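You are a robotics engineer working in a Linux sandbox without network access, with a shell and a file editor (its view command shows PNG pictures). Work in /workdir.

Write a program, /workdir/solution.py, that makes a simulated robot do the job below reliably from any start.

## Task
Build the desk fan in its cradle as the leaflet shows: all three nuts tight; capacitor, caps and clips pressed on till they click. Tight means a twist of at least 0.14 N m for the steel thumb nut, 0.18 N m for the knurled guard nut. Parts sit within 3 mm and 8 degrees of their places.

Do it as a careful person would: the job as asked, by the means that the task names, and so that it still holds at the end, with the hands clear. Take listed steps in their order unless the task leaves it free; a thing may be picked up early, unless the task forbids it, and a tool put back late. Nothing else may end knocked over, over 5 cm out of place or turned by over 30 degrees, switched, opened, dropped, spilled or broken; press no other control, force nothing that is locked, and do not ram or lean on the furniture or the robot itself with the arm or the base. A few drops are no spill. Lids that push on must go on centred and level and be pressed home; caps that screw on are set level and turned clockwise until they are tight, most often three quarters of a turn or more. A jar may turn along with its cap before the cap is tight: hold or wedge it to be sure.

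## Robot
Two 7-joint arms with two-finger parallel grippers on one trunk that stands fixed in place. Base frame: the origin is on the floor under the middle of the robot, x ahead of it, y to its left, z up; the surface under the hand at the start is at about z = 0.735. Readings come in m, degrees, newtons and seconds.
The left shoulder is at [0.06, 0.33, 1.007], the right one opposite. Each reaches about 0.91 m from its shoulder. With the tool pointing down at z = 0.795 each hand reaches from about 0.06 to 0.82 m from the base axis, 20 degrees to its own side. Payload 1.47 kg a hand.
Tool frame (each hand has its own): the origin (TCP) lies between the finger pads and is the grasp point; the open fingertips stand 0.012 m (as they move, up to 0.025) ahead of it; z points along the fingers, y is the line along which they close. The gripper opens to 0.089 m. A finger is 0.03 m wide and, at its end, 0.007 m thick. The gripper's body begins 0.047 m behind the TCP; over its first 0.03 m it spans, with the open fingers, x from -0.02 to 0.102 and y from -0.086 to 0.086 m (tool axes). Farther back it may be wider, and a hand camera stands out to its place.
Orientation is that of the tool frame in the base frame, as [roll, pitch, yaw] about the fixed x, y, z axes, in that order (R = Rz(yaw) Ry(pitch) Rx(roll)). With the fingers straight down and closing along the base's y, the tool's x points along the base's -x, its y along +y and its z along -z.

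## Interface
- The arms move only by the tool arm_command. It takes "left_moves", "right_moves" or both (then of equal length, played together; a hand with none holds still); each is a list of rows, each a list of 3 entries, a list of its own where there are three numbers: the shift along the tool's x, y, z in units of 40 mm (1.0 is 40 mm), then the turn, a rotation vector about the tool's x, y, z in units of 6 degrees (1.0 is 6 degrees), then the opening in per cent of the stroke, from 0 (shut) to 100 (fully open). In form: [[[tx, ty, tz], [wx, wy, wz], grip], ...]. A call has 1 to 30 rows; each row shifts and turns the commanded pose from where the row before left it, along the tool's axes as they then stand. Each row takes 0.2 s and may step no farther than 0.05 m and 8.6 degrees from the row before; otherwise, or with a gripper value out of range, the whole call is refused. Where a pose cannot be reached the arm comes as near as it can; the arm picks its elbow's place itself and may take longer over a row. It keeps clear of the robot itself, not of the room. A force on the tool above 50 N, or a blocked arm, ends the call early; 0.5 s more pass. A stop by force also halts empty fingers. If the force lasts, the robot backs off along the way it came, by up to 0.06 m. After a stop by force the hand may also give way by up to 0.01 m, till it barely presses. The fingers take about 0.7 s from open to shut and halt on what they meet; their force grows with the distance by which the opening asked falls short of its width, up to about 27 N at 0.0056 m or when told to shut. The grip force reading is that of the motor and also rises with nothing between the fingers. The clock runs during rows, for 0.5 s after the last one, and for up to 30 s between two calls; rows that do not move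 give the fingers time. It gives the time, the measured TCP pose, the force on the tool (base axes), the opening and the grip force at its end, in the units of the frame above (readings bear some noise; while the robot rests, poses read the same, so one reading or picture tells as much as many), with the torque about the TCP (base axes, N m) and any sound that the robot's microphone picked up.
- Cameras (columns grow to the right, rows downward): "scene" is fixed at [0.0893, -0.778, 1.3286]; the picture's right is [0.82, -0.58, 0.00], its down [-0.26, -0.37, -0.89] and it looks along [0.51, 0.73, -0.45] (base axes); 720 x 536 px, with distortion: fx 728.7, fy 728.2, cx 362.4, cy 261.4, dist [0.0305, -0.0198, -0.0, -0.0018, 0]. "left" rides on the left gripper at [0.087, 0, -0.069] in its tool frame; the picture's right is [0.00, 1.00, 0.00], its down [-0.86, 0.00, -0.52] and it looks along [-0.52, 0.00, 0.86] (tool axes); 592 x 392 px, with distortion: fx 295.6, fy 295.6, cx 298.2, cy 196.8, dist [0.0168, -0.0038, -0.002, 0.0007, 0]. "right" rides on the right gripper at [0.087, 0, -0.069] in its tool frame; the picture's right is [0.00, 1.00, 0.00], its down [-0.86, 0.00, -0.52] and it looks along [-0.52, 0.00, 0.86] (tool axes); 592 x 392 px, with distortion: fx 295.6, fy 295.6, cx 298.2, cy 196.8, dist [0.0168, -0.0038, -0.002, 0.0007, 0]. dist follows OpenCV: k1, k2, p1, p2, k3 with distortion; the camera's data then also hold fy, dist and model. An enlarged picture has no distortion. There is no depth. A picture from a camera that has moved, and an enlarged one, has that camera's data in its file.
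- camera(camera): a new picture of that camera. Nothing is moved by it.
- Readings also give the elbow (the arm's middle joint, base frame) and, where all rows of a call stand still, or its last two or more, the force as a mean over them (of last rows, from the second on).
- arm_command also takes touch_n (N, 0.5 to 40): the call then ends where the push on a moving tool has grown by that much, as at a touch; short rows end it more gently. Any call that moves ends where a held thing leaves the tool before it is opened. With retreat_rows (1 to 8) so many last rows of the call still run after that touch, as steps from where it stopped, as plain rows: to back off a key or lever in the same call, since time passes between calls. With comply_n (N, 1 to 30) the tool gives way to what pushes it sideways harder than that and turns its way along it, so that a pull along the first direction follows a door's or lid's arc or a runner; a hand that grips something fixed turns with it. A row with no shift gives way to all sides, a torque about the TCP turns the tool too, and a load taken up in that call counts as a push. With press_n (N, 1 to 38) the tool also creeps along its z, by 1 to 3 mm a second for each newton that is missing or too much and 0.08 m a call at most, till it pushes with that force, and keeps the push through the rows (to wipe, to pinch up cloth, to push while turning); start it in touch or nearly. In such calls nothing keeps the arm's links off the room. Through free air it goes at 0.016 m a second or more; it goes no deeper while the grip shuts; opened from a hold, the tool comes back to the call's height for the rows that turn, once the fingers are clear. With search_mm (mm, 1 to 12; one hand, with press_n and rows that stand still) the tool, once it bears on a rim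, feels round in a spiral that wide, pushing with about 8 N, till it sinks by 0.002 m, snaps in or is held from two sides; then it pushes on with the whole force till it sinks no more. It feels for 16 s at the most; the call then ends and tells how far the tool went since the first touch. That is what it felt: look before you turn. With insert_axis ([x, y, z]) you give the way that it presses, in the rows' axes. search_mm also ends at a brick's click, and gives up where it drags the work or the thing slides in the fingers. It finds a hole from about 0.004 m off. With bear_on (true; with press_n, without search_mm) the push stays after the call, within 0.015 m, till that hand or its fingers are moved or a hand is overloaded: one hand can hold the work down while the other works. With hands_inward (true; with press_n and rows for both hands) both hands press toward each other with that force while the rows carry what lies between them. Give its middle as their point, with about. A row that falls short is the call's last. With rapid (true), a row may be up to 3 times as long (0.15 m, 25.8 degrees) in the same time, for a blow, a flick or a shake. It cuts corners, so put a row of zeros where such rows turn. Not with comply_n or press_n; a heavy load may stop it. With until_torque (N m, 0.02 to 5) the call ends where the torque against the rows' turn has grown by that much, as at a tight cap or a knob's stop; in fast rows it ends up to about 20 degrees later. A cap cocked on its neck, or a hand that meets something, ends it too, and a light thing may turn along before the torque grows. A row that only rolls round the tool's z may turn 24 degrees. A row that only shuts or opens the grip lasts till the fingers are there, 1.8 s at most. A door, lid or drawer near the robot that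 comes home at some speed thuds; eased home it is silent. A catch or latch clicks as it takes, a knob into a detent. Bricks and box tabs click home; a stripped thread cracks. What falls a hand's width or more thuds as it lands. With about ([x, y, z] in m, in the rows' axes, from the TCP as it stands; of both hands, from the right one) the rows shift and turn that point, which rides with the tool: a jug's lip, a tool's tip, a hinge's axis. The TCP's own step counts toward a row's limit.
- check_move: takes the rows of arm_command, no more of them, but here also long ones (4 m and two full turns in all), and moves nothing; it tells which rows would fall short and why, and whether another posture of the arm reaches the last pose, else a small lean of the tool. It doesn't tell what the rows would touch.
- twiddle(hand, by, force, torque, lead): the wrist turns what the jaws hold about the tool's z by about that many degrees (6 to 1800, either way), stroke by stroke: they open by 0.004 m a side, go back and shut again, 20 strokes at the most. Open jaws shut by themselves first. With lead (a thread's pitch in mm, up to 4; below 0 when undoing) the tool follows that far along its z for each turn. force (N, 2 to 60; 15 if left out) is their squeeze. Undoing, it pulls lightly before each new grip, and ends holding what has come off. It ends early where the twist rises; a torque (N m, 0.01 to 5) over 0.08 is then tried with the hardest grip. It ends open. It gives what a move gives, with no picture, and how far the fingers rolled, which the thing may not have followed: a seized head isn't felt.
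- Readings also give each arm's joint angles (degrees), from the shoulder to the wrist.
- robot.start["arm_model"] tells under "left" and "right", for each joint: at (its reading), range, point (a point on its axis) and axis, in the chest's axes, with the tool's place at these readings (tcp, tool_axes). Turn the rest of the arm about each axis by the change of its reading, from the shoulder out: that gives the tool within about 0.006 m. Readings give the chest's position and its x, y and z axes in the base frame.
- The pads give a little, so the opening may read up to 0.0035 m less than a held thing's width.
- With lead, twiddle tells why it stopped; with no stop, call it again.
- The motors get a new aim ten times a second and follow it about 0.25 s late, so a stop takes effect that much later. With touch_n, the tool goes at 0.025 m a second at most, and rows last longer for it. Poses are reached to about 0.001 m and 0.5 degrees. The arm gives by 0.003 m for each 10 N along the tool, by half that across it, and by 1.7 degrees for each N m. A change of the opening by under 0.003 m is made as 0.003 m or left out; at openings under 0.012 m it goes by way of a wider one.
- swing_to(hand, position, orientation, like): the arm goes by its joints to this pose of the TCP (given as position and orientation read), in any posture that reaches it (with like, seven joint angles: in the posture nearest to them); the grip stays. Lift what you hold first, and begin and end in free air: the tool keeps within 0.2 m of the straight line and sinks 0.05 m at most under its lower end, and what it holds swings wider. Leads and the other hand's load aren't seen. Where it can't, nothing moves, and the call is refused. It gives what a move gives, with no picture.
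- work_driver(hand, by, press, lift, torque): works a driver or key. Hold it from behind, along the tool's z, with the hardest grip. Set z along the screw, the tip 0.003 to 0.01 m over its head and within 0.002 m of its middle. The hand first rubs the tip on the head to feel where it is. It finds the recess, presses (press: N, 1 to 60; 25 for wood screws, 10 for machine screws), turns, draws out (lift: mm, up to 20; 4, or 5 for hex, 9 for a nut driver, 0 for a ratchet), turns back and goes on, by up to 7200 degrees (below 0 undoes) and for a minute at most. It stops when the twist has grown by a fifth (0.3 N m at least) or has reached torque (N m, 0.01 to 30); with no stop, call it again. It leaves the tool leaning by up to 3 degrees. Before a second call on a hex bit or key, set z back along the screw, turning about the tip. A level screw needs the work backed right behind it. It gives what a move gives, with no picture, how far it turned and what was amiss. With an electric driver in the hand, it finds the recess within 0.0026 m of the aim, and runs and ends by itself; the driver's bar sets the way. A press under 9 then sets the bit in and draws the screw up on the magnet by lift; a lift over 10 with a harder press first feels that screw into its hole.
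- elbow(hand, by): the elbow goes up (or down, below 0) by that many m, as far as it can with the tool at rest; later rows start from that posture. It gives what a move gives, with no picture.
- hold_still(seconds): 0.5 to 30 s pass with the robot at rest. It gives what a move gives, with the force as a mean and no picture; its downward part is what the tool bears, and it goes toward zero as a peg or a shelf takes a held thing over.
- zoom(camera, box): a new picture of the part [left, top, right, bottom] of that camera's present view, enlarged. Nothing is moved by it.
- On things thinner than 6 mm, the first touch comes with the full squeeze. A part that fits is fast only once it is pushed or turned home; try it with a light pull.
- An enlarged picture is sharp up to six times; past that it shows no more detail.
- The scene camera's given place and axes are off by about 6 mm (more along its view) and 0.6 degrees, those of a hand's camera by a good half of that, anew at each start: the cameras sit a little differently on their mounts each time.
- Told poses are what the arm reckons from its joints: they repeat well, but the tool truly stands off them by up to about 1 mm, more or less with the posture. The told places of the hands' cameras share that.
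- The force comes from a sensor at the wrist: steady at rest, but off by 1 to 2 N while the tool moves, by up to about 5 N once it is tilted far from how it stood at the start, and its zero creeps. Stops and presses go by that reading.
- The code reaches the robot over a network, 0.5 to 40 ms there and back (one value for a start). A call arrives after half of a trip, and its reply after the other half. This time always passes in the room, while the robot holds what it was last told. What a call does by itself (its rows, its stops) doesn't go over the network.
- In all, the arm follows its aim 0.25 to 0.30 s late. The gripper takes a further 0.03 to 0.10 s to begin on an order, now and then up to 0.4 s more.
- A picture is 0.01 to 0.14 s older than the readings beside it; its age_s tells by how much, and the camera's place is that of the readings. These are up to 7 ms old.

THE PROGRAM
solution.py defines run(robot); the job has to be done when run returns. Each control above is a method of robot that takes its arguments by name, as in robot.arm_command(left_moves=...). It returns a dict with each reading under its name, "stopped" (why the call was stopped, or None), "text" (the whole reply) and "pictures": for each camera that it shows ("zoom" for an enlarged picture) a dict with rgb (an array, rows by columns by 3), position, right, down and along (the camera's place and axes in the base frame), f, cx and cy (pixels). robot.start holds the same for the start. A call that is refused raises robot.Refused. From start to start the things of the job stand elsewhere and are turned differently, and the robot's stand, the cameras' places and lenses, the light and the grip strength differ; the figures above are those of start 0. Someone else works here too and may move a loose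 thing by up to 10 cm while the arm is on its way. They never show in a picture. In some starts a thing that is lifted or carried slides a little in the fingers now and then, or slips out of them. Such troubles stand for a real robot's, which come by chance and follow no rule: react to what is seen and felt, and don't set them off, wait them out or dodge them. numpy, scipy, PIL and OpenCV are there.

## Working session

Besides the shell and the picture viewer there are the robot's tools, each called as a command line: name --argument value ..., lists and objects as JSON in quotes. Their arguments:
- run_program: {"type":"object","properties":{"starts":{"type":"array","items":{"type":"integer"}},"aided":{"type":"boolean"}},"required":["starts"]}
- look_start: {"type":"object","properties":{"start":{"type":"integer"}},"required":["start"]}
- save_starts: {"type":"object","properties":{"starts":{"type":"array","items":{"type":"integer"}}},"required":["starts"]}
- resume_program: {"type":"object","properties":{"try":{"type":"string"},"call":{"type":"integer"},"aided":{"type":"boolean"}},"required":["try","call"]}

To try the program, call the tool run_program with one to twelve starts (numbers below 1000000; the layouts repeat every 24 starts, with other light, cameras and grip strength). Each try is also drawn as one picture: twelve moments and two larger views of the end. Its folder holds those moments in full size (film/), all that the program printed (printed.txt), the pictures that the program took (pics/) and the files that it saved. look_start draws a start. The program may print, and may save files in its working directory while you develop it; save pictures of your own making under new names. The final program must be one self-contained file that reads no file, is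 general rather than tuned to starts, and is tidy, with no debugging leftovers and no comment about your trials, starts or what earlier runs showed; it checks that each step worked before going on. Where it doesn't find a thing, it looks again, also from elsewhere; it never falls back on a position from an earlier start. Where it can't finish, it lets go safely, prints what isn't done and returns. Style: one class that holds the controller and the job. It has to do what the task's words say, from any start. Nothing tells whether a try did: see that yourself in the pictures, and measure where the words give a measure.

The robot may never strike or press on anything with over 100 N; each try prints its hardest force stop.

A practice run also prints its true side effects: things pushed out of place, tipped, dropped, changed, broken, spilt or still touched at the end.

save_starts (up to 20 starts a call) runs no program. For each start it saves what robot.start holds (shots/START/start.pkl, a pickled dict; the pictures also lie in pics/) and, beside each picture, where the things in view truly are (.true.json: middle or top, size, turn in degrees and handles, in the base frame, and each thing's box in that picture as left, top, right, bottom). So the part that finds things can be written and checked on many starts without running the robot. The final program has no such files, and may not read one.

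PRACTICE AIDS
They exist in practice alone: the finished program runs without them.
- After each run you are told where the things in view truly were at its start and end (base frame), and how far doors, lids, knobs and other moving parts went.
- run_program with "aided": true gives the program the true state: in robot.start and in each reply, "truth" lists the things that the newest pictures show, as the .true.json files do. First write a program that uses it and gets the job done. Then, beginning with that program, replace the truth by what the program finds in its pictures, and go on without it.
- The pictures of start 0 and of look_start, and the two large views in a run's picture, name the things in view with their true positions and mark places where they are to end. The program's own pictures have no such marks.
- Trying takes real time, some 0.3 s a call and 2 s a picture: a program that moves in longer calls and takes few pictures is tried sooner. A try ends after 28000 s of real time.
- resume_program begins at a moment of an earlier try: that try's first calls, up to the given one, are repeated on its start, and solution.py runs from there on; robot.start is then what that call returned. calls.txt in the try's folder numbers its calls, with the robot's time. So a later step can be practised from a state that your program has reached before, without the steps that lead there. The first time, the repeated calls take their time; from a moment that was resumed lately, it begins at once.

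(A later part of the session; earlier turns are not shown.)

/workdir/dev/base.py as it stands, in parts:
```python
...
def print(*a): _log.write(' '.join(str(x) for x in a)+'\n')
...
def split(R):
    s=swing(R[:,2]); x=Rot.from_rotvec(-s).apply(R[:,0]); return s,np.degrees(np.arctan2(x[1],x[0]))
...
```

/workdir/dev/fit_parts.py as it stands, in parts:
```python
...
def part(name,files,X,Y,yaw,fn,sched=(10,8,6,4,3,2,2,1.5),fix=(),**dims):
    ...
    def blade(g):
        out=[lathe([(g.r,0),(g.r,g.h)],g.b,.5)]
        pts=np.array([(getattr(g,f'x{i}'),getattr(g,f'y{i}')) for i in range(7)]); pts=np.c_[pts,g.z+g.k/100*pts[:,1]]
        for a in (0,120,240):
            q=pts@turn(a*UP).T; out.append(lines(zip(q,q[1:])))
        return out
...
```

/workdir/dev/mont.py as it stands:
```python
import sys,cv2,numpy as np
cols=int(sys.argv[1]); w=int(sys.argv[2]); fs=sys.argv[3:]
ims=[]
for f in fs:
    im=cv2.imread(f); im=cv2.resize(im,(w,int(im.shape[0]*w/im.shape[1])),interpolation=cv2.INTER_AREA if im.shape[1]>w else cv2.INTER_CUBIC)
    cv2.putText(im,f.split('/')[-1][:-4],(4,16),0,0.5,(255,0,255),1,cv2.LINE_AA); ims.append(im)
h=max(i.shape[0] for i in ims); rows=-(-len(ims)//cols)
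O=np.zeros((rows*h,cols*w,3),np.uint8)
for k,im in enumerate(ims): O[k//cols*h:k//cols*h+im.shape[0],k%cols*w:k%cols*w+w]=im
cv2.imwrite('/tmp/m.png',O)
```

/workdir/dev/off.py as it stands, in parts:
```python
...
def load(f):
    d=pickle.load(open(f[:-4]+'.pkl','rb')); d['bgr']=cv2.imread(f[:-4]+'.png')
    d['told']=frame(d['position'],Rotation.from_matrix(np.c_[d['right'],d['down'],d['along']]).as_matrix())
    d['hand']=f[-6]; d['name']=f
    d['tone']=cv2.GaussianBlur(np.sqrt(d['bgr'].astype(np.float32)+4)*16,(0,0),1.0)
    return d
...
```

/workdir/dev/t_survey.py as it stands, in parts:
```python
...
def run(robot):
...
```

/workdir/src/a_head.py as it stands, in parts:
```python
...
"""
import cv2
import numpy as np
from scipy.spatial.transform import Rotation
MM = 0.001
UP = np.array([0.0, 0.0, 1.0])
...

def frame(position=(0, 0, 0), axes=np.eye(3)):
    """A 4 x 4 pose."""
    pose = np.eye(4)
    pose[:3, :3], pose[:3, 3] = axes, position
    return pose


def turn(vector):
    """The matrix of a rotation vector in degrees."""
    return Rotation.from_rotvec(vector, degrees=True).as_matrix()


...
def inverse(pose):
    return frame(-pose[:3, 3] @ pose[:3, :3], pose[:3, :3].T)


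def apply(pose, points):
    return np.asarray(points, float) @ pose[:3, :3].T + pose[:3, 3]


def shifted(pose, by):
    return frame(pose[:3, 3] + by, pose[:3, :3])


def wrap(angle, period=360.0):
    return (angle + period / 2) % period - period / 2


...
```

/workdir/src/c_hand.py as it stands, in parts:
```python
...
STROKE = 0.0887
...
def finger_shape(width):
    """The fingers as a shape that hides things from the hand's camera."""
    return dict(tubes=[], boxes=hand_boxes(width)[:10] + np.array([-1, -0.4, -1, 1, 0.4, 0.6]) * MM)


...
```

View /tmp/m.png

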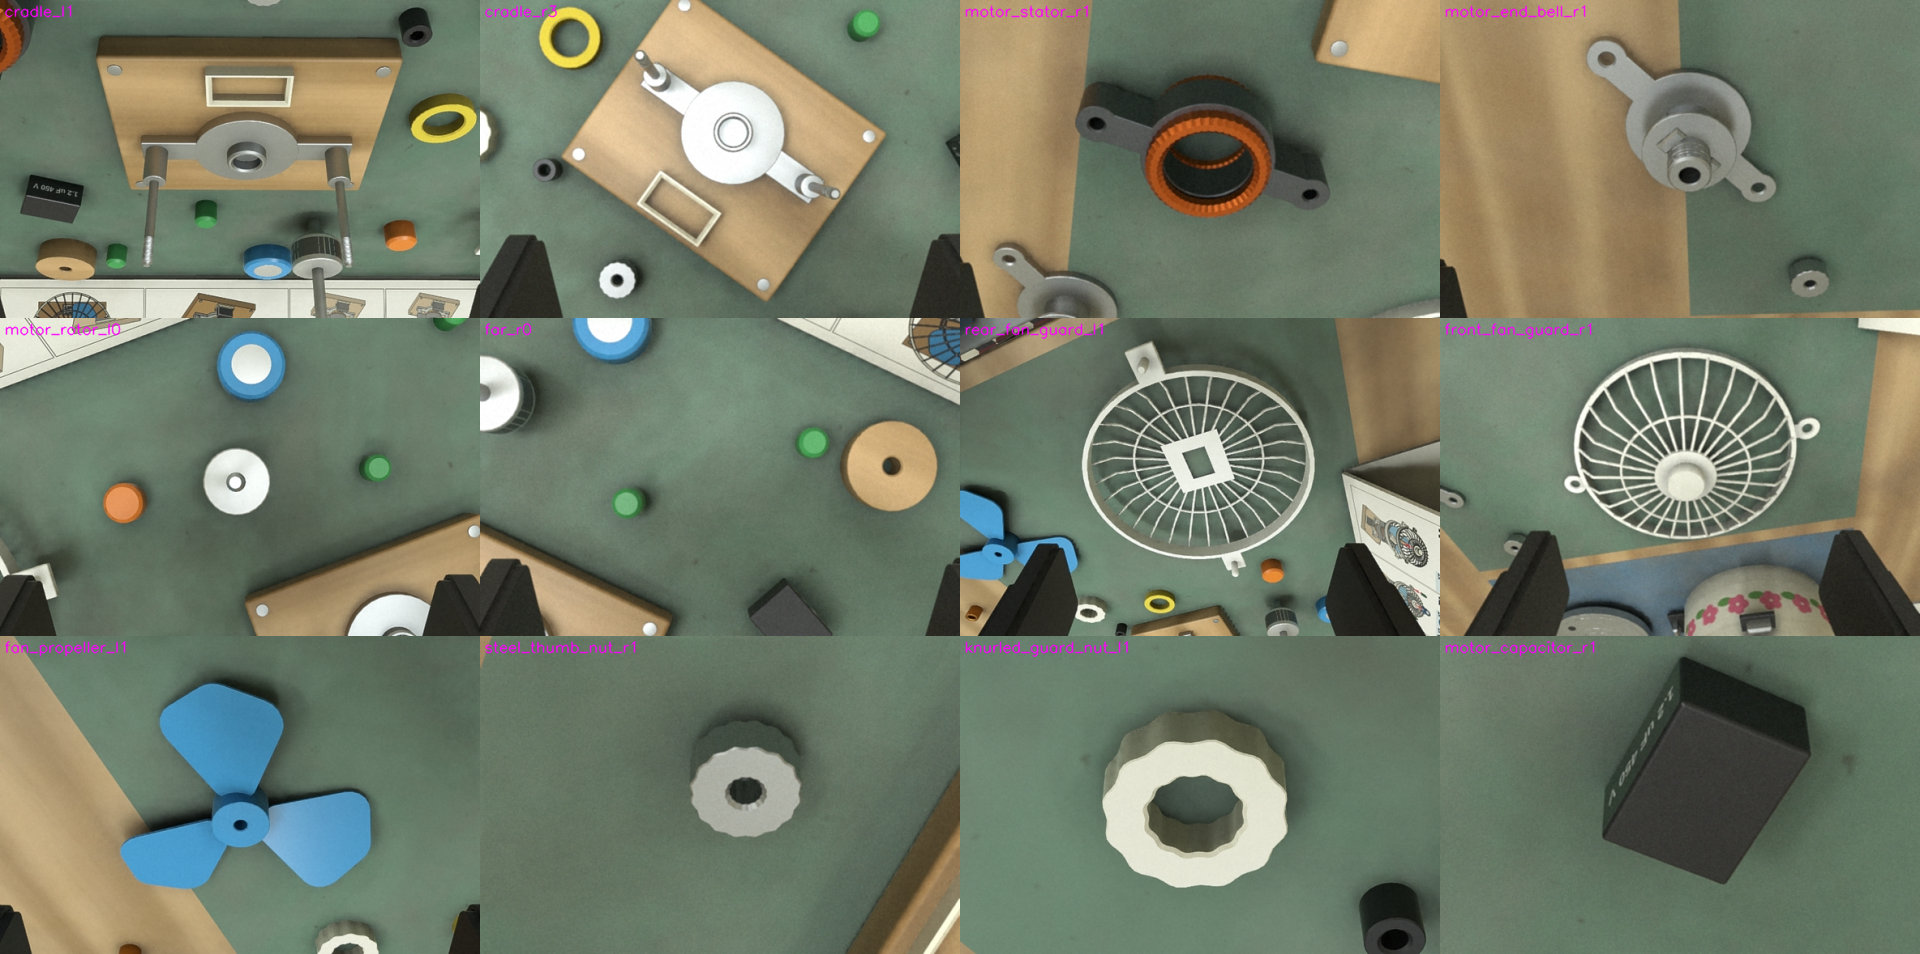

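```bash
cd /workdir && python3 - <<'E'
import re
s=open('src/a_head.py').read()
s=s.replace('import cv2\n','from types import SimpleNamespace as Record\n\nimport cv2\n')
s=s.replace('def wrap(','''def turned(pose, vector, about):
    """The pose after a turn about a point, both given in the outer frame."""
    spin = turn(vector)
    return frame(about - spin @ about, spin) @ pose


def wrap(''')
open('src/a_head.py','w').write(s)
E
cat > src/b_shape.py <<'E'
# ---------------------------------------------------------------- solid models

def circle(radius, z, spacing=3.0, at=(0, 0), least=8):
    angle = np.linspace(0, 2 * np.pi, int(least + 2 * np.pi * radius / spacing), endpoint=False)
    return np.c_[at[0] + radius * np.cos(angle), at[1] + radius * np.sin(angle), np.full(len(angle), z)]


def shell(outline, at=(0, 0)):
    """Points on the surface that a (radius, height) outline sweeps."""
    return np.vstack([circle(*place, at=at) for a, b in zip(outline, outline[1:])
                      for place in np.linspace(a, b, int(2 + np.linalg.norm(np.subtract(a, b)) / 4))])


def lathe(outline, bore=0.0, bevel=0.0, at=(0, 0)):
    """A turned piece from its (radius, height) outline, with a bore bevelled at both ends."""
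    low, high = outline[0][1], outline[-1][1]
    rims = list(outline)
    if bore:
        rims += [(bore, high - bevel), (bore, low + bevel)]
        rims += [(bore + bevel, high), (bore + bevel, low)] if bevel else []
    points = np.vstack([circle(*rim, at=at, least=24) for rim in rims])
    tangents = np.cross(UP, points - [*at, 0])
    walls, tubes = [], []
    for (r0, z0), (r1, z1) in zip(outline, outline[1:]):
        if z1 > z0:
            tubes.append((*at, bore, min(r0, r1), z0, z1))
        if z1 - z0 > 2.9 and r0 == r1:
            walls += [(*at, r0, z) for z in np.linspace(z0, z1, int(5.3 + (z1 - z0) / 2.5))[1:-1]]
    return dict(points=points, tangents=tangents / np.linalg.norm(tangents, axis=1, keepdims=True),
                walls=walls, tubes=tubes, skin=shell([(bore, low), *outline, (bore, high)], at))


def hoop(radius, z, at=(0, 0)):
    """A round edge that hides nothing."""
    points = circle(radius, z, at=at, least=24)
    return dict(points=points, tangents=np.cross(UP, points - [*at, 0]) / radius)


def lines(ends):
    """Straight edges that hide nothing."""
    points, tangents = [], []
    for start, end in ends:
        step = np.subtract(end, start)
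        count = int(2.1 + np.linalg.norm(step) / 2.5)
        points.append(start + np.outer((np.arange(count) + 0.5) / count, step))
        tangents.append(np.tile(step / np.linalg.norm(step), (count, 1)))
    return dict(points=np.vstack(points), tangents=np.vstack(tangents))


def rectangle(x0, x1, y0, y1, z):
    corners = [(x0, y0, z), (x1, y0, z), (x1, y1, z), (x0, y1, z)]
    return [(corners[k], corners[k - 1]) for k in range(4)]


def crate(x0, x1, y0, y1, z0, z1, spacing=4.0):
    """Points on the faces of a box."""
    steps = [np.linspace(a, b, int(2 + (b - a) / spacing)) for a, b in ((x0, x1), (y0, y1), (z0, z1))]
    grid = np.stack(np.meshgrid(*steps), -1).reshape(-1, 3)
    return grid[np.any((grid == (x0, y0, z0)) | (grid == (x1, y1, z1)), axis=1)]


def block(x0, x1, y0, y1, z0, z1):
    low, high = (rectangle(x0, x1, y0, y1, z) for z in (z0, z1))
    return dict(lines(low + high + [(a[0], b[0]) for a, b in zip(low, high)]),
                boxes=[(x0, y0, z0, x1, y1, z1)], skin=crate(x0, x1, y0, y1, z0, z1))


def both_ways(x0, x1, *rest):
    return block(x0, x1, *rest), block(-x1, -x0, *rest)


def solid(*pieces):
    """Joins pieces into one shape in m, without the edges that lie buried in another piece."""
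    shape = Record()
    for key, width in (("points", 3), ("tangents", 3), ("walls", 4), ("tubes", 6), ("boxes", 6), ("skin", 3)):
        rows = np.vstack([np.reshape(piece.get(key, []), (-1, width)) for piece in pieces])
        setattr(shape, key, rows if key == "tangents" else rows * MM)
    keep = []
    for piece in (piece for piece in pieces if "points" in piece):
        height = piece["points"][:, 2]
        points = piece["points"] + np.outer(np.sign((height.min() + height.max()) / 2 - height), 0.05 * UP)
        buried = np.zeros(len(points), bool)
        for other in (other for other in pieces if other is not piece):
            for x, y, bore, radius, z0, z1 in other.get("tubes", []):
                out = np.hypot(points[:, 0] - x, points[:, 1] - y)
                buried |= (out > bore + 0.1) & (out < radius - 0.1) & (points[:, 2] > z0) & (points[:, 2] < z1)
            for box in other.get("boxes", []):
                buried |= np.all((points > box[:3]) & (points < box[3:]), axis=1)
        keep.append(~buried)
    keep = np.concatenate(keep)
    shape.points, shape.tangents = shape.points[keep], shape.tangents[keep]
    shape.middle = np.array([0, 0, shape.skin[:, 2].max() / 2])
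    shape.radius = np.linalg.norm(shape.skin - shape.middle, axis=1).max()
    return shape


def hidden(shape, points, eye, shrink=0.15 * MM):
    """Which points the shape hides from the eye, all in the shape's own frame."""
    ray = eye - points
    ray[np.abs(ray) < 1e-9] = 1e-9
    covered = np.zeros(len(points), bool)
    if len(shape.tubes):
        x, y, bore, radius, z0, z1 = shape.tubes.T
        cuts = [(z - points[:, 2:]) / ray[:, 2:] for z in (z0 + shrink, z1 - shrink)]
        enter, leave = np.maximum(np.minimum(*cuts), 0), np.minimum(np.maximum(*cuts), 1)
        px, py, rx, ry = points[:, :1] - x, points[:, 1:2] - y, ray[:, :1], ray[:, 1:2]
        nearest = np.clip(-(px * rx + py * ry) / (rx ** 2 + ry ** 2), enter, leave)
        near, first, last = (np.hypot(px + t * rx, py + t * ry) for t in (nearest, enter, leave))
        covered |= np.any((leave > enter) & (near < radius - shrink)
                          & (np.maximum(first, last) > bore + shrink * (bore > 0)), axis=1)
    for box in shape.boxes:
        cuts = (box[:3] + shrink - points) / ray, (box[3:] - shrink - points) / ray
        covered |= np.maximum(np.minimum(*cuts).max(1), 0) < np.minimum(np.maximum(*cuts).min(1), 1)
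    return covered


def edges(shape, eye):
    """The edge points that the eye sees and their directions, with the flanks of round pieces."""
    points, tangents = [shape.points], [shape.tangents]
    x, y, radius, z = shape.walls.T
    towards = np.arctan2(eye[1] - y, eye[0] - x)
    spread = np.arccos(np.minimum(radius / np.maximum(np.hypot(eye[0] - x, eye[1] - y), 1e-9), 1))
    for angle in (towards + spread, towards - spread):
        points.append(np.c_[x + radius * np.cos(angle), y + radius * np.sin(angle), z])
        tangents.append(np.tile(UP, (len(z), 1)))
    points, tangents = np.vstack(points), np.vstack(tangents)
    seen = ~hidden(shape, points, eye)
    return points[seen], tangents[seen]


E
sed -i 's/    return dict(tubes=\[\], boxes=/    return Record(tubes=[], boxes=/' src/c_hand.py
cat >> src/c_hand.py <<'E'


E
cat > src/d_parts.py <<'E'
# ---------------------------------------------------------------- the parts

def tube(radius, height, bore, bevel=0.75):
    return solid(lathe([(radius, 0), (radius, height)], bore, bevel))


def cap(radius, shoulder, top_radius, height, bore, *more):
    return solid(lathe([(radius, 0), (radius, shoulder), (top_radius, height)]), hoop(bore, 0), *more)


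def cradle_shape():
    studs = [lathe([(5.8, 21.7), (5.8, 41.3), (2.4, 41.3), (2.4, 85.4), (1.4, 87.9)], at=(x, 0)) for x in (-48, 48)]
    screws = [hoop(3.1, 17.1, (x, y)) for x in (-62, 62) for y in (-42, 58)]
    return solid(lathe([(27.7, 16), (27.7, 21.9)]), block(-55.6, 55.6, -7.5, 7.5, 16, 21.7),
                 lathe([(9.5, 21.9), (9.5, 27.3), (8.1, 28.1)]), block(-20.1, 20.1, 38.9, 61.1, 16, 22.5),
                 *studs, *screws, dict(skin=crate(-70, 70, -50, 65, 0, 16), boxes=[(-70, -50, 0, 70, 65, 15.9)]))


def stator_shape():
    body = lathe([(23.7, 0), (25.4, 2), (25.4, 8), (27.9, 8), (27.9, 28), (25.4, 28), (25.4, 34), (23.7, 36)], 20.6)
    ears = [lathe([(8.3, 8), (8.3, 28)], 2.9, 0.8, (x, 0)) for x in (-48, 48)]
    return solid(body, *ears, *both_ways(26, 44, -6.9, 6.9, 8, 28))


def rotor_shape():
    return solid(lathe([(4, 0), (4, 11), (6, 11), (6, 21), (16.7, 21), (16.7, 38), (3.8, 38), (3.8, 93),
                        (3.1, 93), (3.1, 118), (2, 120)]))


def bell_shape():
    body = lathe([(27.9, 0), (27.9, 5), (12.8, 5), (12.8, 21), (19.6, 21), (19.6, 24), (9, 24), (9, 37.8),
                  (8, 39.3)], 4.2, 0.5)
    ears = [lathe([(8.3, 0), (8.3, 5)], 3.4, 0.6, (x, 0)) for x in (-48, 48)]
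    return solid(body, *ears, *both_ways(26, 44, -6.9, 6.9, 0, 5), block(-13.4, 13.4, -6, 6, 24, 26))


def rear_guard_shape():
    pins = [lathe([(2.8, 28.9), (2.8, 42.4), (1.8, 44.4)], at=(x, 0)) for x in (-96, 96)]
    plate = lines(rectangle(-25.1, 25.1, -23.1, 23.1, 2.4) + rectangle(-13.65, 13.65, -9.43, 9.43, 2.4))
    return solid(lathe([(85.4, 17.4), (85.4, 29)], 81.8), plate, *pins, *both_ways(84, 105, -9, 9, 26, 28.9),
                 dict(skin=shell([(10, 0), (25, 0), (50, 4), (74, 11), (83, 19)])))


def front_guard_shape():
    ears = [lathe([(9, 0), (9, 2.7)], 3.5, 0.5, (x, 0)) for x in (-96.2, 96.2)]
    knob = lathe([(23.2, 25.5), (23.2, 28), (13.1, 28), (13.1, 37.2), (12, 38.7)])
    return solid(lathe([(85.9, 0), (85.9, 9)], 82.2), knob, *ears,
                 dict(skin=shell([(23, 28), (47, 25.5), (74, 18), (84, 9)])))


def propeller_shape():
    outline = np.array([(13, -2), (49, -28), (60, -25), (70, -1), (60, 21), (48, 27), (12, 5)])
    outline = np.c_[outline, 9 + PITCH * outline[:, 1]]
    inside = np.vstack([(1 - t) * outline[0] + t * lines(zip(outline, outline[1:]))["points"]
                        for t in np.linspace(0.1, 1, 10)])
    blades = [dict(lines(zip(blade, blade[1:])), skin=inside @ spin.T)
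              for spin in (turn(angle * UP) for angle in (0, 120, 240)) for blade in [outline @ spin.T]]
    return solid(lathe([(12, 0), (12, 18)], 3.2, 0.5), *blades)


def kind(name, shape, colour, spot, width, floor, period=0, **more):
    """A sort of part. Its colour shows on the circle `spot` (radius, height); it is pinched where
    it is `width` wide, with the fingertips `floor` above its base; it repeats every `period` degrees."""
    return Record(name=name, shape=shape, colour=colour, spot=circle(*spot, spacing=8, least=12) * MM,
                  width=width * MM, floor=floor * MM, period=period, **more)


PITCH = 0.0
CRADLE = kind("cradle", cradle_shape(), "steel", (19, 21.9), 0, 0, 360)
STAND = kind("rotor stand", tube(22, 16, 4.3, 0), "wood", (14, 16), 0, 0)
BUSH = kind("bronze bush", tube(7, 12, 4.3), "bronze", (5.8, 11.5), 14, 7)
RING = kind("oil wick ring", tube(17, 8, 10.9, 0), "yellow", (14, 7), 34, 1.5)
STATOR = kind("stator", stator_shape(), "orange", (23, 35), 55.8, 11, 180)
ROTOR = kind("rotor", rotor_shape(), "steel", (11, 34), 7.6, 66)
COLLAR = kind("thrust collar", tube(9, 10, 4.25), "red", (7, 9), 18, 4)
SLEEVE = kind("spacer sleeve", tube(6.3, 12, 3), "black", (4.5, 9), 12.6, 2.5)
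BELL = kind("end bell", bell_shape(), "steel", (16.5, 23), 18, 27.5, 180)
NUT = kind("thumb nut", solid(lathe([(6, 0), (6, 3), (9.8, 3), (9.8, 12)], 2.9, 0.75)), "steel", (6.7, 11), 20, 5)
CAPACITOR = kind("capacitor", solid(block(-17, 17, -8, 8, 0, 26)), "black", (6, 13), 34, 10, 180)
REAR_GUARD = kind("rear guard", rear_guard_shape(), "white", (19.5, 2), 5, 21, 180)
GUARD_NUT = kind("guard nut", tube(17.6, 11, 9.4), "white", (13.5, 10), 36, 2.5)
PROPELLER = kind("propeller", propeller_shape(), "blue", (9, 16), 24, 12.5, 120)
SPINNER = kind("spinner cap", cap(11, 12.5, 9, 14.7, 3.2), "orange", (6, 10), 22, 3)
FRONT_GUARD = kind("front guard", front_guard_shape(), "white", (17, 27), 26.2, 29.5, 180)
CLIP = kind("guard clip", cap(7.1, 13.4, 5.5, 15.5, 3), "green", (4, 11), 14.2, 4)
BADGE = kind("badge cap", cap(19, 12, 17, 14, 13.3, hoop(11, 14.3)), "blue", (15.5, 12), 38, 2.5)


E
cat > src/e_vision.py <<'E'
# ---------------------------------------------------------------- seeing

def develop(shot, hand, tool, width):
    """A picture with what is needed to measure in it; `told` is its camera's pose before calibration."""
    axes = Rotation.from_matrix(np.c_[shot["right"], shot["down"], shot["along"]]).as_matrix()
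    rgb, told = np.asarray(shot["rgb"], np.float32), frame(shot["position"], axes)
    return Record(hand=hand, tool=tool, fingers=finger_shape(width), told=told, pose=told, rgb=rgb,
                  focal=shot["f"], centre=np.array([shot["cx"], shot["cy"]]), size=np.array(rgb.shape[1::-1]),
                  tone=cv2.GaussianBlur(16 * np.sqrt(rgb + 4), (0, 0), 1.0), slopes=None, masks={})


def project(picture, points):
    local = apply(inverse(picture.pose), points)
    return local[..., :2] / np.maximum(local[..., 2:], 1e-6) * picture.focal + picture.centre


def unproject(picture, pixel, height):
    """The point at a height that a pixel shows."""
    eye, ray = picture.pose[:3, 3], picture.pose[:3, :3] @ np.r_[(pixel - picture.centre) / picture.focal, 1]
    return eye + ray * (height - eye[2]) / min(ray[2], -0.05)


def scale(picture, point):
    """Pixels for each mm at a point."""
    return picture.focal * MM / max(apply(inverse(picture.pose), point)[2], 0.03)


def in_view(picture, points, others=(), border=3):
    """Which points lie in the picture and are hidden neither by the fingers nor by the other things."""
    pixels = project(picture, points)
    seen = np.all((pixels > border) & (pixels < picture.size - 1 - border), axis=1)
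    for shape, pose in [(picture.fingers, picture.tool)] + [(other.kind.shape, other.pose) for other in others]:
        back = inverse(pose)
        seen[seen] = ~hidden(shape, apply(back, points[seen]), apply(back, picture.pose[:3, 3]))
    return seen


def outline(picture, shape, pose, others=(), clip=True):
    """The visible edge points of a shape, their pixels and the normals there."""
    points, tangents = edges(shape, apply(inverse(pose), picture.pose[:3, 3]))
    points, tangents = apply(pose, points), tangents @ pose[:3, :3].T
    pixels = project(picture, points)
    along = project(picture, points + MM * tangents) - pixels
    length = np.linalg.norm(along, axis=1)
    keep = length > 0.25 * scale(picture, pose[:3, 3])
    if clip:
        keep &= in_view(picture, points, others)
    return points[keep], pixels[keep], along[keep, ::-1] * [1, -1] / length[keep, None]


def sample(image, pixels):
    pixels = np.asarray(pixels, np.float32)
    return cv2.remap(image, pixels[..., 0], pixels[..., 1], cv2.INTER_LINEAR, borderMode=cv2.BORDER_REPLICATE)


def nearest_edges(picture, pixels, normals, spread):
    """For each pixel, how far along its normal the likeliest edge lies, and a weight from 0 to 1."""
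    steps = np.arange(-int(2.5 * spread) - 3, int(2.5 * spread) + 4)
    line = pixels[:, None] + steps[:, None] * normals[:, None]
    tone = sum(sample(picture.tone, line + side * normals[:, None, ::-1] * [1, -1]) for side in (-1.5, 0, 1.5)) / 3
    slope = np.linalg.norm(tone[:, 2:] - tone[:, :-2], axis=2) / 2
    before, here, after = slope[:, :-2], slope[:, 1:-1], slope[:, 2:]
    offset = steps[2:-2] + np.clip((before - after) / np.minimum(before - 2 * here + after, -1e-6) / 2, -0.5, 0.5)
    weight = (here >= before) * (here > after) * (here > 2) * here / (here + 8) * np.exp(-(offset / spread) ** 2 / 2)
    best = np.arange(len(pixels)), weight.argmax(1)
    return offset[best], weight[best]


def edge_equations(picture, shape, pose, spread, others, pivot):
    """Weighted misses of a shape's edges (mm) and their slopes by the shape's and by the camera's pose."""
    points, pixels, normals = outline(picture, shape, pose, others)
    if len(points) < 5:
        return np.zeros(0), np.zeros((0, 12)), np.zeros(0)
    magnify = scale(picture, pivot)
    offset, weight = nearest_edges(picture, pixels, normals, max(spread * magnify, 0.9))
    local = apply(inverse(picture.pose), points)
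    by_local = np.c_[normals, -np.sum(normals * local[:, :2], axis=1) / local[:, 2]] * picture.focal / local[:, 2:]
    by_point = by_local @ picture.pose[:3, :3].T
    slopes = np.c_[by_point * MM, np.radians(np.cross(points - pivot, by_point)),
                   -by_local * MM, -np.radians(np.cross(local, by_local))]
    trust = np.sqrt(weight) / np.hypot(1.5, 0.8 * magnify)
    return offset * trust, slopes * trust[:, None], weight


def fit(pictures, shape, pose, freedom, reach=3.0, others=(), axes=np.eye(3), pivot=None, mount_freedom=None):
    """Moves a shape till its edges lie on those in the pictures, which may start `reach` mm off.

    `freedom` is how far it may shift (mm) and turn (degrees) along `axes`. With `mount_freedom` the pictures'
    camera may shift and turn on its mount too. Returns the pose and how well the edges are borne out (0 to 1).
    """
    sigma = np.r_[freedom, np.zeros(6) if mount_freedom is None else mount_freedom] + 1e-4
    pivot = apply(pose, shape.middle) if pivot is None else pivot
    start, total, support = pose, np.zeros(12), 0.0
    mount = inverse(pictures[0].told) @ pictures[0].pose
    for spread in [*np.geomspace(reach, 0.35, int(4 + 2.5 * np.log(reach / 0.35))), 0.35]:
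        parts = [edge_equations(picture, shape, pose, spread, others, pivot + axes @ total[:3] * MM)
                 for picture in pictures]
        misses, slopes, weights = (np.concatenate(column) for column in zip(*parts))
        support = weights.sum() / (len(weights) + 10)
        slopes[:, :3], slopes[:, 3:6] = slopes[:, :3] @ axes, slopes[:, 3:6] @ axes
        total += np.linalg.solve(slopes.T @ slopes + np.diag(sigma ** -2), slopes.T @ misses - total / sigma ** 2)
        pose = shifted(turned(start, axes @ total[3:6], pivot), axes @ total[:3] * MM)
        if mount_freedom is not None:
            for picture in pictures:
                picture.pose = picture.told @ mount @ frame(total[6:9] * MM, turn(total[9:]))
    return pose, support


E
cat > dev/lib.py <<'E'
import glob,pickle,json,sys,time
for f in sorted(glob.glob('/workdir/src/*.py')): exec(compile(open(f).read(),f,'exec'))
np.set_printoptions(precision=2,suppress=True,linewidth=170)
NAMES={'bronze bush':BUSH,'oil wick ring':RING,'motor stator':STATOR,'motor rotor':ROTOR,'thrust collar':COLLAR,'spacer sleeve':SLEEVE,'motor end bell':BELL,'rear fan guard':REAR_GUARD,'fan propeller':PROPELLER,'front fan guard':FRONT_GUARD,'steel thumb nut':NUT,'motor capacitor':CAPACITOR,'knurled guard nut':GUARD_NUT,'spinner cap':SPINNER}
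def truth(s):
    T={}
    for f in glob.glob(f'/workdir/shots/{s%24}/pics/*.true.json'):
        for t in json.load(open(f))['things']: T[(t['name'],tuple(t['centre']))]=t
    return list(T.values())
def survey(s): return [develop(p,p['hand'],p['tool'],STROKE) for p in pickle.load(open(f'/workdir/runs/008_start{s}/survey.pkl','rb'))]
def draw(p,items,name,k=1):
    im=cv2.resize(p.rgb[:,:,::-1].astype('u1'),None,fx=k,fy=k,interpolation=cv2.INTER_CUBIC)
    for shape,pose in items:
        for u in outline(p,shape,pose)[1]: cv2.circle(im,tuple(int(((a+.5)*k-.5)*16) for a in u),12,(255,0,255),-1,cv2.LINE_AA,4)
    cv2.imwrite(name,im)
E
cat > /tmp/c.py <<'E'
exec(open('/workdir/dev/lib.py').read())
D={}
for s in (4,5,7,8,10,11,16,23):
    P=survey(s)
    for t in truth(s):
        k=NAMES.get(t['name'])
        if not k or (t['tilt'] and k is not CAPACITOR): continue
        R=turn(t['yaw']*UP)@turn([t['tilt'],0,0]); T=frame(t['centre']-R@k.shape.middle,R)
        for p in P:
            if not in_view(p,apply(T,k.spot),border=15).all(): continue
            T2,sup=fit([p],k.shape,T,[6,6,0,0,0,3],6)
            c=np.median(sample(p.rgb,project(p,apply(T2,k.spot))[None])[0],0)
            D.setdefault(k.name,[]).append([sup,*cv2.cvtColor((c/255).astype('f4')[None,None],cv2.COLOR_RGB2HSV)[0,0],np.linalg.norm((T2-T)[:3,3])*1000, np.median(p.rgb.mean(2))/255])
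for k,v in D.items():
    v=np.array(v); v=v[v[:,0]>0.7*np.median(v[:,0])]; print(f'{k:14}',len(D[k]),len(v),*[np.percentile(v[:,i],[0,10,50,90,100]) for i in range(4)])
E
python3 /tmp/c.py
```

```text
bronze bush    35 30 [0.43 0.46 0.6  0.64 0.68] [30.49 30.84 32.63 41.21 46.51] [0.34 0.41 0.55 0.6  0.66] [0.49 0.61 0.83 0.98 0.99]
oil wick ring  24 20 [0.53 0.57 0.63 0.7  0.7 ] [46.64 49.38 51.15 54.14 58.39] [0.6  0.64 0.68 0.72 0.72] [0.75 0.77 0.9  0.98 1.  ]
stator         19 15 [0.38 0.45 0.53 0.61 0.63] [20.63 21.27 25.   30.21 35.63] [0.38 0.51 0.72 0.82 0.83] [0.55 0.57 0.9  0.98 0.99]
rotor          13 13 [0.44 0.46 0.52 0.56 0.57] [ 23.87  50.5   61.91 130.96 193.93] [0.01 0.01 0.04 0.07 0.12] [0.74 0.78 0.9  0.98 0.99]
thrust collar  26 17 [0.55 0.55 0.58 0.63 0.64] [1.17 1.33 2.84 4.92 5.06] [0.59 0.59 0.64 0.69 0.71] [0.64 0.71 0.82 0.94 0.96]
spacer sleeve  68 49 [0.32 0.35 0.5  0.56 0.6 ] [  8.85  33.26  54.32 220.54 263.71] [0.01 0.02 0.07 0.14 0.35] [0.12 0.17 0.29 0.44 0.53]
end bell       25 21 [0.42 0.46 0.57 0.63 0.66] [ 30.13  48.42 167.15 223.23 300.05] [0.   0.01 0.03 0.08 0.11] [0.54 0.59 0.82 0.97 1.  ]
rear guard     22 18 [0.37 0.41 0.56 0.59 0.61] [ 31.5   36.74  50.94 144.73 175.27] [0.   0.01 0.07 0.11 0.12] [0.77 0.87 0.96 1.   1.  ]
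propeller      22 16 [0.19 0.21 0.27 0.33 0.36] [200.18 200.74 204.93 206.35 207.49] [0.28 0.31 0.43 0.55 0.63] [0.59 0.8  0.93 0.99 1.  ]
front guard    18 17 [0.33 0.39 0.47 0.66 0.67] [31.14 37.6  51.   68.97 87.81] [0.03 0.03 0.08 0.13 0.14] [0.69 0.71 0.89 0.93 1.  ]
thumb nut      51 49 [0.21 0.22 0.31 0.63 0.7 ] [  0.    33.53  93.71 183.8  340.53] [0.   0.01 0.11 0.2  0.32] [0.32 0.35 0.6  0.97 1.  ]
capacitor      28 27 [0.35 0.42 0.5  0.56 0.61] [ 17.14  24.56  46.24 207.77 216.77] [0.01 0.02 0.08 0.1  0.11] [0.21 0.29 0.35 0.49 0.56]
guard nut      36 22 [0.43 0.47 0.52 0.61 0.7 ] [ 38.74  47.58  53.26  60.   140.62] [0.   0.01 0.1  0.13 0.16] [0.82 0.84 0.97 1.   1.  ]
spinner cap    33 32 [0.34 0.37 0.48 0.56 0.6 ] [20.48 23.37 25.63 27.63 32.36] [0.39 0.53 0.65 0.73 0.8 ] [0.77 0.82 0.93 1.   1.  ]
```

```bash
cd /workdir && cat >> src/e_vision.py <<'E'
def colour_mask(picture, colour):
    if colour not in picture.masks:
        hsv = cv2.cvtColor(cv2.GaussianBlur(picture.rgb, (0, 0), 0.7) / 255, cv2.COLOR_RGB2HSV)
        hue, saturation, value = cv2.split(hsv)
        (hue0, hue1), (saturation0, saturation1), (value0, value1) = COLOURS[colour]
        mask = (((hue - hue0) % 360 <= hue1 - hue0) & (saturation >= saturation0) & (saturation <= saturation1)
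                & (value >= value0) & (value <= value1))
        mat = (hue > 75) & (hue < 175) & (saturation > 0.13) & (value > 0.22) & (colour != "green")
        picture.masks[colour] = (mask & ~mat).astype(np.float32)
    return picture.masks[colour]


def colour_share(pictures, kind, pose, others=()):
    """How much of what is seen of a part's spot has the part's colour."""
    spot, right, count = apply(pose, kind.spot), 0.0, 0
    for picture in pictures:
        seen = in_view(picture, spot, others)
        right += sample(colour_mask(picture, kind.colour), project(picture, spot)[None])[0] @ seen
        count += seen.sum()
    return right / max(count, 4)


def slope_maps(picture):
    """How strongly an edge with each of twelve normals shows at each pixel."""
    if picture.slopes is None:
        dx, dy = (cv2.Sobel(picture.tone, -1, *order, scale=1 / 8) for order in ((1, 0), (0, 1)))
        slopes = np.array([np.linalg.norm(dx * np.cos(angle) + dy * np.sin(angle), axis=2)
                           for angle in np.arange(12) * np.pi / 12], np.float32)
        slopes = np.maximum(slopes - np.roll(slopes, 6, 0) - 1, 0)
        picture.slopes = np.pad(255 * slopes / (slopes + 8), ((0, 0), (1, 1), (1, 1))).astype(np.uint8)
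    return picture.slopes


def colour_patches(picture, kind, rest):
    """Groups of pixels on which the middle of a resting part's spot might lie."""
    spot = apply(rest, kind.spot)
    magnify = scale(picture, unproject(picture, picture.size / 2, spot[:, 2].mean()))
    radii = np.linalg.norm((spot - spot.mean(0))[:, :2], axis=1) / MM * magnify
    half = int(radii.max()) + 2
    out = np.hypot(*np.mgrid[-half:half + 1, -half:half + 1])
    kernel = sum(np.abs(out - radius) < 0.8 for radius in radii).astype(np.float32)
    likely = cv2.filter2D(colour_mask(picture, kind.colour), -1, kernel / kernel.sum()) > 0.55
    labels = cv2.connectedComponents(cv2.dilate(likely.astype(np.uint8), np.ones((3, 3))))[1]
    stride = max(1, round(1.3 * magnify))
    pixels = np.argwhere(labels[::stride, ::stride])[:, ::-1] * stride
    keys = labels[pixels[:, 1], pixels[:, 0]]
    for key in np.unique(keys):
        patch = pixels[keys == key]
        tiles = (patch - patch.min(0)) // int(50 * magnify) @ [1, 1000]
        yield from (patch[tiles == tile] for tile in np.unique(tiles))


def search(picture, kind, rest, allowed):
    """Poses in which a part, resting like `rest` and turned any way, fits the picture; the best come first."""
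    middle, maps = apply(rest, kind.spot).mean(0), slope_maps(picture)
    period = kind.period if abs(rest[2, 2]) > 0.99 else 360
    step = np.degrees(min(2.5 * MM / kind.shape.radius, 0.25))
    found = []
    for patch in colour_patches(picture, kind, rest):
        anchor = patch.mean(0)
        place = unproject(picture, anchor, middle[2])
        if not allowed(place):
            continue
        trials = []
        for yaw in np.arange(0, max(period, 1), step):
            pose = shifted(turned(rest, yaw * UP, middle), place - middle)
            pixels, normals = (rows[::1 + len(rows) // 160] for rows in outline(picture, kind.shape, pose, clip=False)[1:])
            bins = np.round(np.arctan2(normals[:, 1], normals[:, 0]) * 12 / np.pi).astype(int) % 12
            at = np.clip(patch[:, None] + np.round(pixels - anchor).astype(int), -1, picture.size) + 1
            scores = maps[bins, at[..., 1], at[..., 0]].mean(1) / 255
            trials.append((scores.max(), patch[scores.argmax()], pose))
        score, pixel, pose = max(trials, key=lambda trial: trial[0])
        if score > 0.12:
            found.append((score, shifted(pose, unproject(picture, pixel, middle[2]) - place)))
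    return [pose for _, pose in sorted(found, key=lambda entry: -entry[0])]


E
python3 - <<'E'
s=open('/workdir/src/d_parts.py').read()
s=s.replace('PITCH = 0.0\n','''PITCH = 0.0
COLOURS = dict(  # hue (degrees), saturation, value
    steel=((0, 360), (0, 0.2), (0.3, 1)), white=((0, 360), (0, 0.24), (0.55, 1)), black=((0, 360), (0, 0.35), (0, 0.58)),
    red=((340, 372), (0.4, 1), (0.25, 1)), orange=((12, 38), (0.45, 1), (0.3, 1)), bronze=((17, 47), (0.4, 1), (0.15, 1)),
    wood=((22, 48), (0.2, 0.65), (0.4, 1)), yellow=((43, 66), (0.45, 1), (0.35, 1)),
    green=((95, 150), (0.3, 1), (0.2, 1)), blue=((185, 220), (0.22, 1), (0.4, 1)))
''').replace('"steel", (11, 34)','"steel", (11, 31)')
s=s.replace('''def kind(''','''def resting(kind, table, tipped=(0, 0, 0)):
    """The pose of a part that lies on the table after a turn."""
    axes = turn(tipped)
    return frame((table - (kind.shape.skin @ axes.T)[:, 2].min()) * UP, axes)


def kind(''')
open('/workdir/src/d_parts.py','w').write(s)
E
cat > /tmp/c.py <<'E'
exec(open('/workdir/dev/lib.py').read())
K=[(CRADLE,0),(REAR_GUARD,0),(FRONT_GUARD,0),(PROPELLER,0),(STATOR,0),(BELL,0),(ROTOR,0),(ROTOR,(0,90,0)),(STAND,0),(BADGE,0),(GUARD_NUT,0),(RING,0),(CAPACITOR,(90,0,0)),(SPINNER,0),(NUT,0),(COLLAR,0),(CLIP,0),(BUSH,0),(SLEEVE,0)]
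out={}
for s in map(int,sys.argv[1:]):
    P=survey(s); TR=truth(s); cr=None; print('start',s)
    for k,tip in K:
        t0=time.time(); L=[]
        rest=resting(k,0.735,tip or (0,0,0))
        ok=(lambda p: 0.4<p[0]<0.8 and abs(p[1])<0.25) if cr is None else (lambda p: 0.22<p[0] and -0.5<p[1]-cr[1]<0.45 and p[0]<cr[0]+(0.19 if abs(p[1]-cr[1])<0.22 else 0.3))
        for i,p in enumerate(P):
            for T in search(p,k,rest,ok)[:6]:
                T,sup=fit([p],k.shape,T,[4,4,1,0,0,4],2)
                vis=len(outline(p,k.shape,T)[0])/max(1,len(outline(p,k.shape,T,clip=False)[0]))
                L.append((sup*min(1,vis/0.8),colour_share([p],k,T),apply(T,k.shape.middle),i))
        L.sort(key=lambda e:-e[0]*e[1]); C=[]
        for e in L:
            if all(np.linalg.norm(e[2]-c[2])>0.02 for c in C): C.append(e)
        if k is CRADLE: cr=C[0][2]
        def who(c):
            t=min(TR,key=lambda t:np.linalg.norm((t['centre']-c)[:2])); d=np.linalg.norm((t['centre']-c)[:2])
            return '*' if NAMES.get(t['name']) is k and d<0.015 else t['name'].split()[-1] if d<0.06 else f'({(c[0]-cr[0])*1000:.0f},{(c[1]-cr[1])*1000:.0f})'
        print(f' {k.name:14} {time.time()-t0:4.1f}s',' | '.join(f'{c[0]:.2f} {c[1]:.1f} {who(c[2])}' for c in C[:4]))
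E
python3 /tmp/c.py 5 16
```

```text
Still running in the background as job /tmp/bash_jobs.1000/438426c9f478 (pid 2078).
```

```bash
cat /tmp/bash_jobs.1000/438426c9f478/stdout; top -bn1 | head -12; kill -- -$(cat /tmp/bash_jobs.1000/438426c9f478/pid)
```

```text
top - 14:16:03 up 46 min,  0 users,  load average: 1.05, 0.93, 0.52
Tasks: 82 total, 3 running, 79 sleep, 0 d-sleep, 0 stopped, 0 zombie
%Cpu(s): 50.0 us,  0.0 sy,  0.0 ni, 45.2 id,  2.4 wa,  0.0 hi,  0.0 si,  2.4 st 
MiB Mem :   3984.7 total,   3577.9 free,    477.2 used,    106.9 buff/cache     
MiB Swap:      0.0 total,      0.0 free,      0.0 used.   3507.5 avail Mem 

  PID USER      PR  NI    VIRT    RES    SHR S  %CPU  %MEM     TIME+ COMMAND
 2083 agent     20   0  720868 264756  50092 R 103.4   6.5   9:43.33 python3.13
  440 root      20   0   45180  30320   5648 S   4.9   0.7   0:18.25 python3.13
    1 root      10 -10   65696  13192   9976 S   0.0   0.3   0:14.47 process_a+
    2 root      20   0       0      0      0 S   0.0   0.0   0:00.00 kthreadd
    3 root      20   0       0      0      0 S   0.0   0.0   0:00.00 pool_work+
```

```bash
cd /workdir && cat > /tmp/p.py <<'E'
exec(open('/workdir/dev/lib.py').read())
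import cProfile,pstats
P=survey(5)
for k in (CRADLE,REAR_GUARD,BELL,NUT,BUSH,SLEEVE,CAPACITOR):
    print(k.name,len(k.shape.points),[len(list(colour_patches(p,k,resting(k,.735)))) for p in P[:11:2]])
cProfile.run('search(P[7],CRADLE,resting(CRADLE,.735),lambda p:True)','/tmp/pr')
pstats.Stats('/tmp/pr').sort_stats('tottime').print_stats(8)
M=[]
for c in ('steel','white','black','bronze','orange','green'):
    cv2.imwrite(f'/tmp/k_{c}.png',np.vstack([colour_mask(P[i],c) for i in (7,8)])*255)
E
timeout 200 python3 /tmp/p.py | grep -v '^$'; python3 dev/mont.py 6 300 /tmp/k_*.png
```

```text
cradle 980 [40, 44, 71, 39, 54, 80]
rear guard 1220 [33, 51, 71, 40, 31, 79]
end bell 1128 [49, 42, 71, 32, 53, 80]
thumb nut 282 [56, 60, 70, 57, 52, 98]
bronze bush 210 [3, 0, 9, 8, 5, 10]
spacer sleeve 196 [45, 40, 71, 31, 59, 127]
capacitor 140 [43, 25, 54, 28, 57, 117]
Fri Dec 25 14:16:34 2026    /tmp/pr
         1976049 function calls in 19.311 seconds
   Ordered by: internal time
   List reduced from 155 to 8 due to restriction <8>
   ncalls  tottime  percall  cumtime  percall filename:lineno(function)
    29680    3.590    0.000    3.590    0.000 /workdir/src/b_shape.py:108(<genexpr>)
     7420    3.433    0.000    9.900    0.001 /workdir/src/b_shape.py:97(hidden)
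    74274    2.805    0.000    2.805    0.000 {method 'reduce' of 'numpy.ufunc' objects}
        1    2.738    2.738   19.310   19.310 /workdir/src/e_vision.py:161(search)
     7420    0.854    0.000   11.848    0.002 /workdir/src/b_shape.py:117(edges)
     7420    0.842    0.000   14.285    0.002 /workdir/src/e_vision.py:38(outline)
    37103    0.502    0.000    0.517    0.000 /workdir/src/a_head.py:43(apply)[ WARN:0@21.166] global loadsave.cpp:1063 imwrite_ Unsupported depth image for selected encoder is fallbacked to CV_8U.
```

View /tmp/m.png

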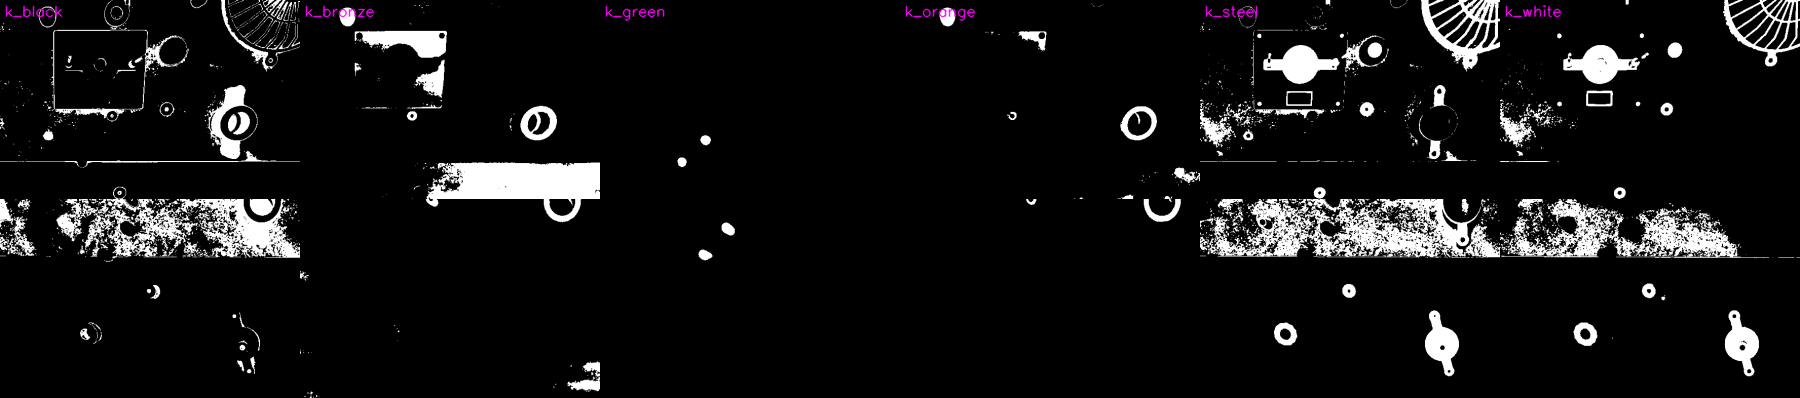

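```bash
cd /workdir && python3 - <<'E'
s=open('src/e_vision.py').read()
s=s.replace('''        mat = (hue > 75) & (hue < 175) & (saturation > 0.13) & (value > 0.22) & (colour != "green")
''','''        mat = (hue > 75) & (hue < 175) & (saturation > 0.16) & (value > 0.22) & (colour != "green")
''')
s=s.replace('''def colour_patches(''','''def foreground(picture, magnify):
    """Where the picture differs from what surrounds it."""
    if "foreground" not in picture.masks:
        small = cv2.resize(picture.tone, None, fx=0.25, fy=0.25, interpolation=cv2.INTER_AREA).astype(np.uint8)
        ground = cv2.resize(cv2.medianBlur(small, 2 * int(12 * magnify) + 1), picture.size.tolist())
        picture.masks["foreground"] = np.linalg.norm(picture.tone - ground, axis=2) > 14
    return picture.masks["foreground"]


def colour_patches(''')
s=s.replace('''    likely = cv2.filter2D(colour_mask(picture, kind.colour), -1, kernel / kernel.sum()) > 0.55
''','''    mask = colour_mask(picture, kind.colour) * foreground(picture, magnify)
    likely = cv2.filter2D(mask, -1, kernel / kernel.sum()) > 0.6
''')
s=s.replace('''def outline(picture, shape, pose, others=(), clip=True):''','''def outline(picture, shape, pose, others=(), clip=True, thin=1):''')
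s=s.replace("edges(shape, apply(inverse(pose), picture.pose[:3, 3]))","edges(shape, apply(inverse(pose), picture.pose[:3, 3]), thin)")
s=s.replace("""            pixels, normals = (rows[::1 + len(rows) // 160] for rows in outline(picture, kind.shape, pose, clip=False)[1:])
""","""            _, pixels, normals = outline(picture, kind.shape, pose, clip=False, thin=1 + len(kind.shape.points) // 250)
""")
open('src/e_vision.py','w').write(s)
s=open('src/b_shape.py').read()
s=s.replace("def edges(shape, eye):","def edges(shape, eye, thin=1):").replace("points, tangents = np.vstack(points), np.vstack(tangents)\n    seen","points, tangents = np.vstack(points)[::thin], np.vstack(tangents)[::thin]\n    seen")
s=s.replace('''    for box in shape.boxes:
        cuts = (box[:3] + shrink - points) / ray, (box[3:] - shrink - points) / ray
        covered |= np.maximum(np.minimum(*cuts).max(1), 0) < np.minimum(np.maximum(*cuts).min(1), 1)
    return covered
''','''    enter, leave = 0.0, 1.0
    for axis in range(3):
        cuts = [(side - points[:, axis, None]) / ray[:, axis, None]
                for side in (shape.boxes[:, axis] + shrink, shape.boxes[:, axis + 3] - shrink)]
        enter, leave = np.maximum(enter, np.minimum(*cuts)), np.minimum(leave, np.maximum(*cuts))
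    return covered | np.any(enter < leave, axis=1)
''')
s=s.replace('''        near, first, last = (np.hypot(px + t * rx, py + t * ry) for t in (nearest, enter, leave))
        covered |= np.any((leave > enter) & (near < radius - shrink)
                          & (np.maximum(first, last) > bore + shrink * (bore > 0)), axis=1)
''','''        near, first, last = ((px + t * rx) ** 2 + (py + t * ry) ** 2 for t in (nearest, enter, leave))
        covered |= np.any((leave > enter) & (near < (radius - shrink) ** 2)
                          & (np.maximum(first, last) > (bore + shrink * (bore > 0)) ** 2), axis=1)
''')
open('src/b_shape.py','w').write(s)
E
sed -i 's/colour_mask(P\[i\],c) for/colour_mask(P[i],c)*foreground(P[i],1.2) for/' /tmp/p.py
export OMP_NUM_THREADS=1; timeout 200 python3 /tmp/p.py 2>&1| grep -v '^$' | cut -c1-150; python3 dev/mont.py 6 300 /tmp/k_*.png
```

```text
[ WARN:0@11.273] global loadsave.cpp:1063 imwrite_ Unsupported depth image for selected encoder is fallbacked to CV_8U.
cradle 980 [19, 10, 18, 18, 4, 21]
rear guard 1220 [6, 15, 18, 19, 2, 19]
end bell 1128 [24, 12, 21, 22, 7, 27]
thumb nut 282 [39, 23, 30, 67, 12, 55]
bronze bush 210 [0, 0, 3, 7, 5, 6]
spacer sleeve 196 [45, 62, 45, 55, 15, 78]
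capacitor 140 [43, 53, 37, 49, 12, 83]
Fri Dec 25 14:17:15 2026    /tmp/pr
         1189340 function calls in 9.737 seconds
   Ordered by: internal time
   List reduced from 157 to 8 due to restriction <8>
   ncalls  tottime  percall  cumtime  percall filename:lineno(function)
        1    3.659    3.659    9.736    9.736 /workdir/src/e_vision.py:171(search)
     4770    1.116    0.000    1.596    0.000 /workdir/src/b_shape.py:97(hidden)
     4770    0.418    0.000    2.697    0.001 /workdir/src/b_shape.py:119(edges)
    23903    0.336    0.000    0.336    0.000 {method 'reduce' of 'numpy.ufunc' objects}
     4770    0.280    0.000    3.647    0.001 /workdir/src/e_vision.py:38(outline)
    19080    0.261    0.000    0.261    0.000 /workdir/src/b_shape.py:108(<genexpr>)
```

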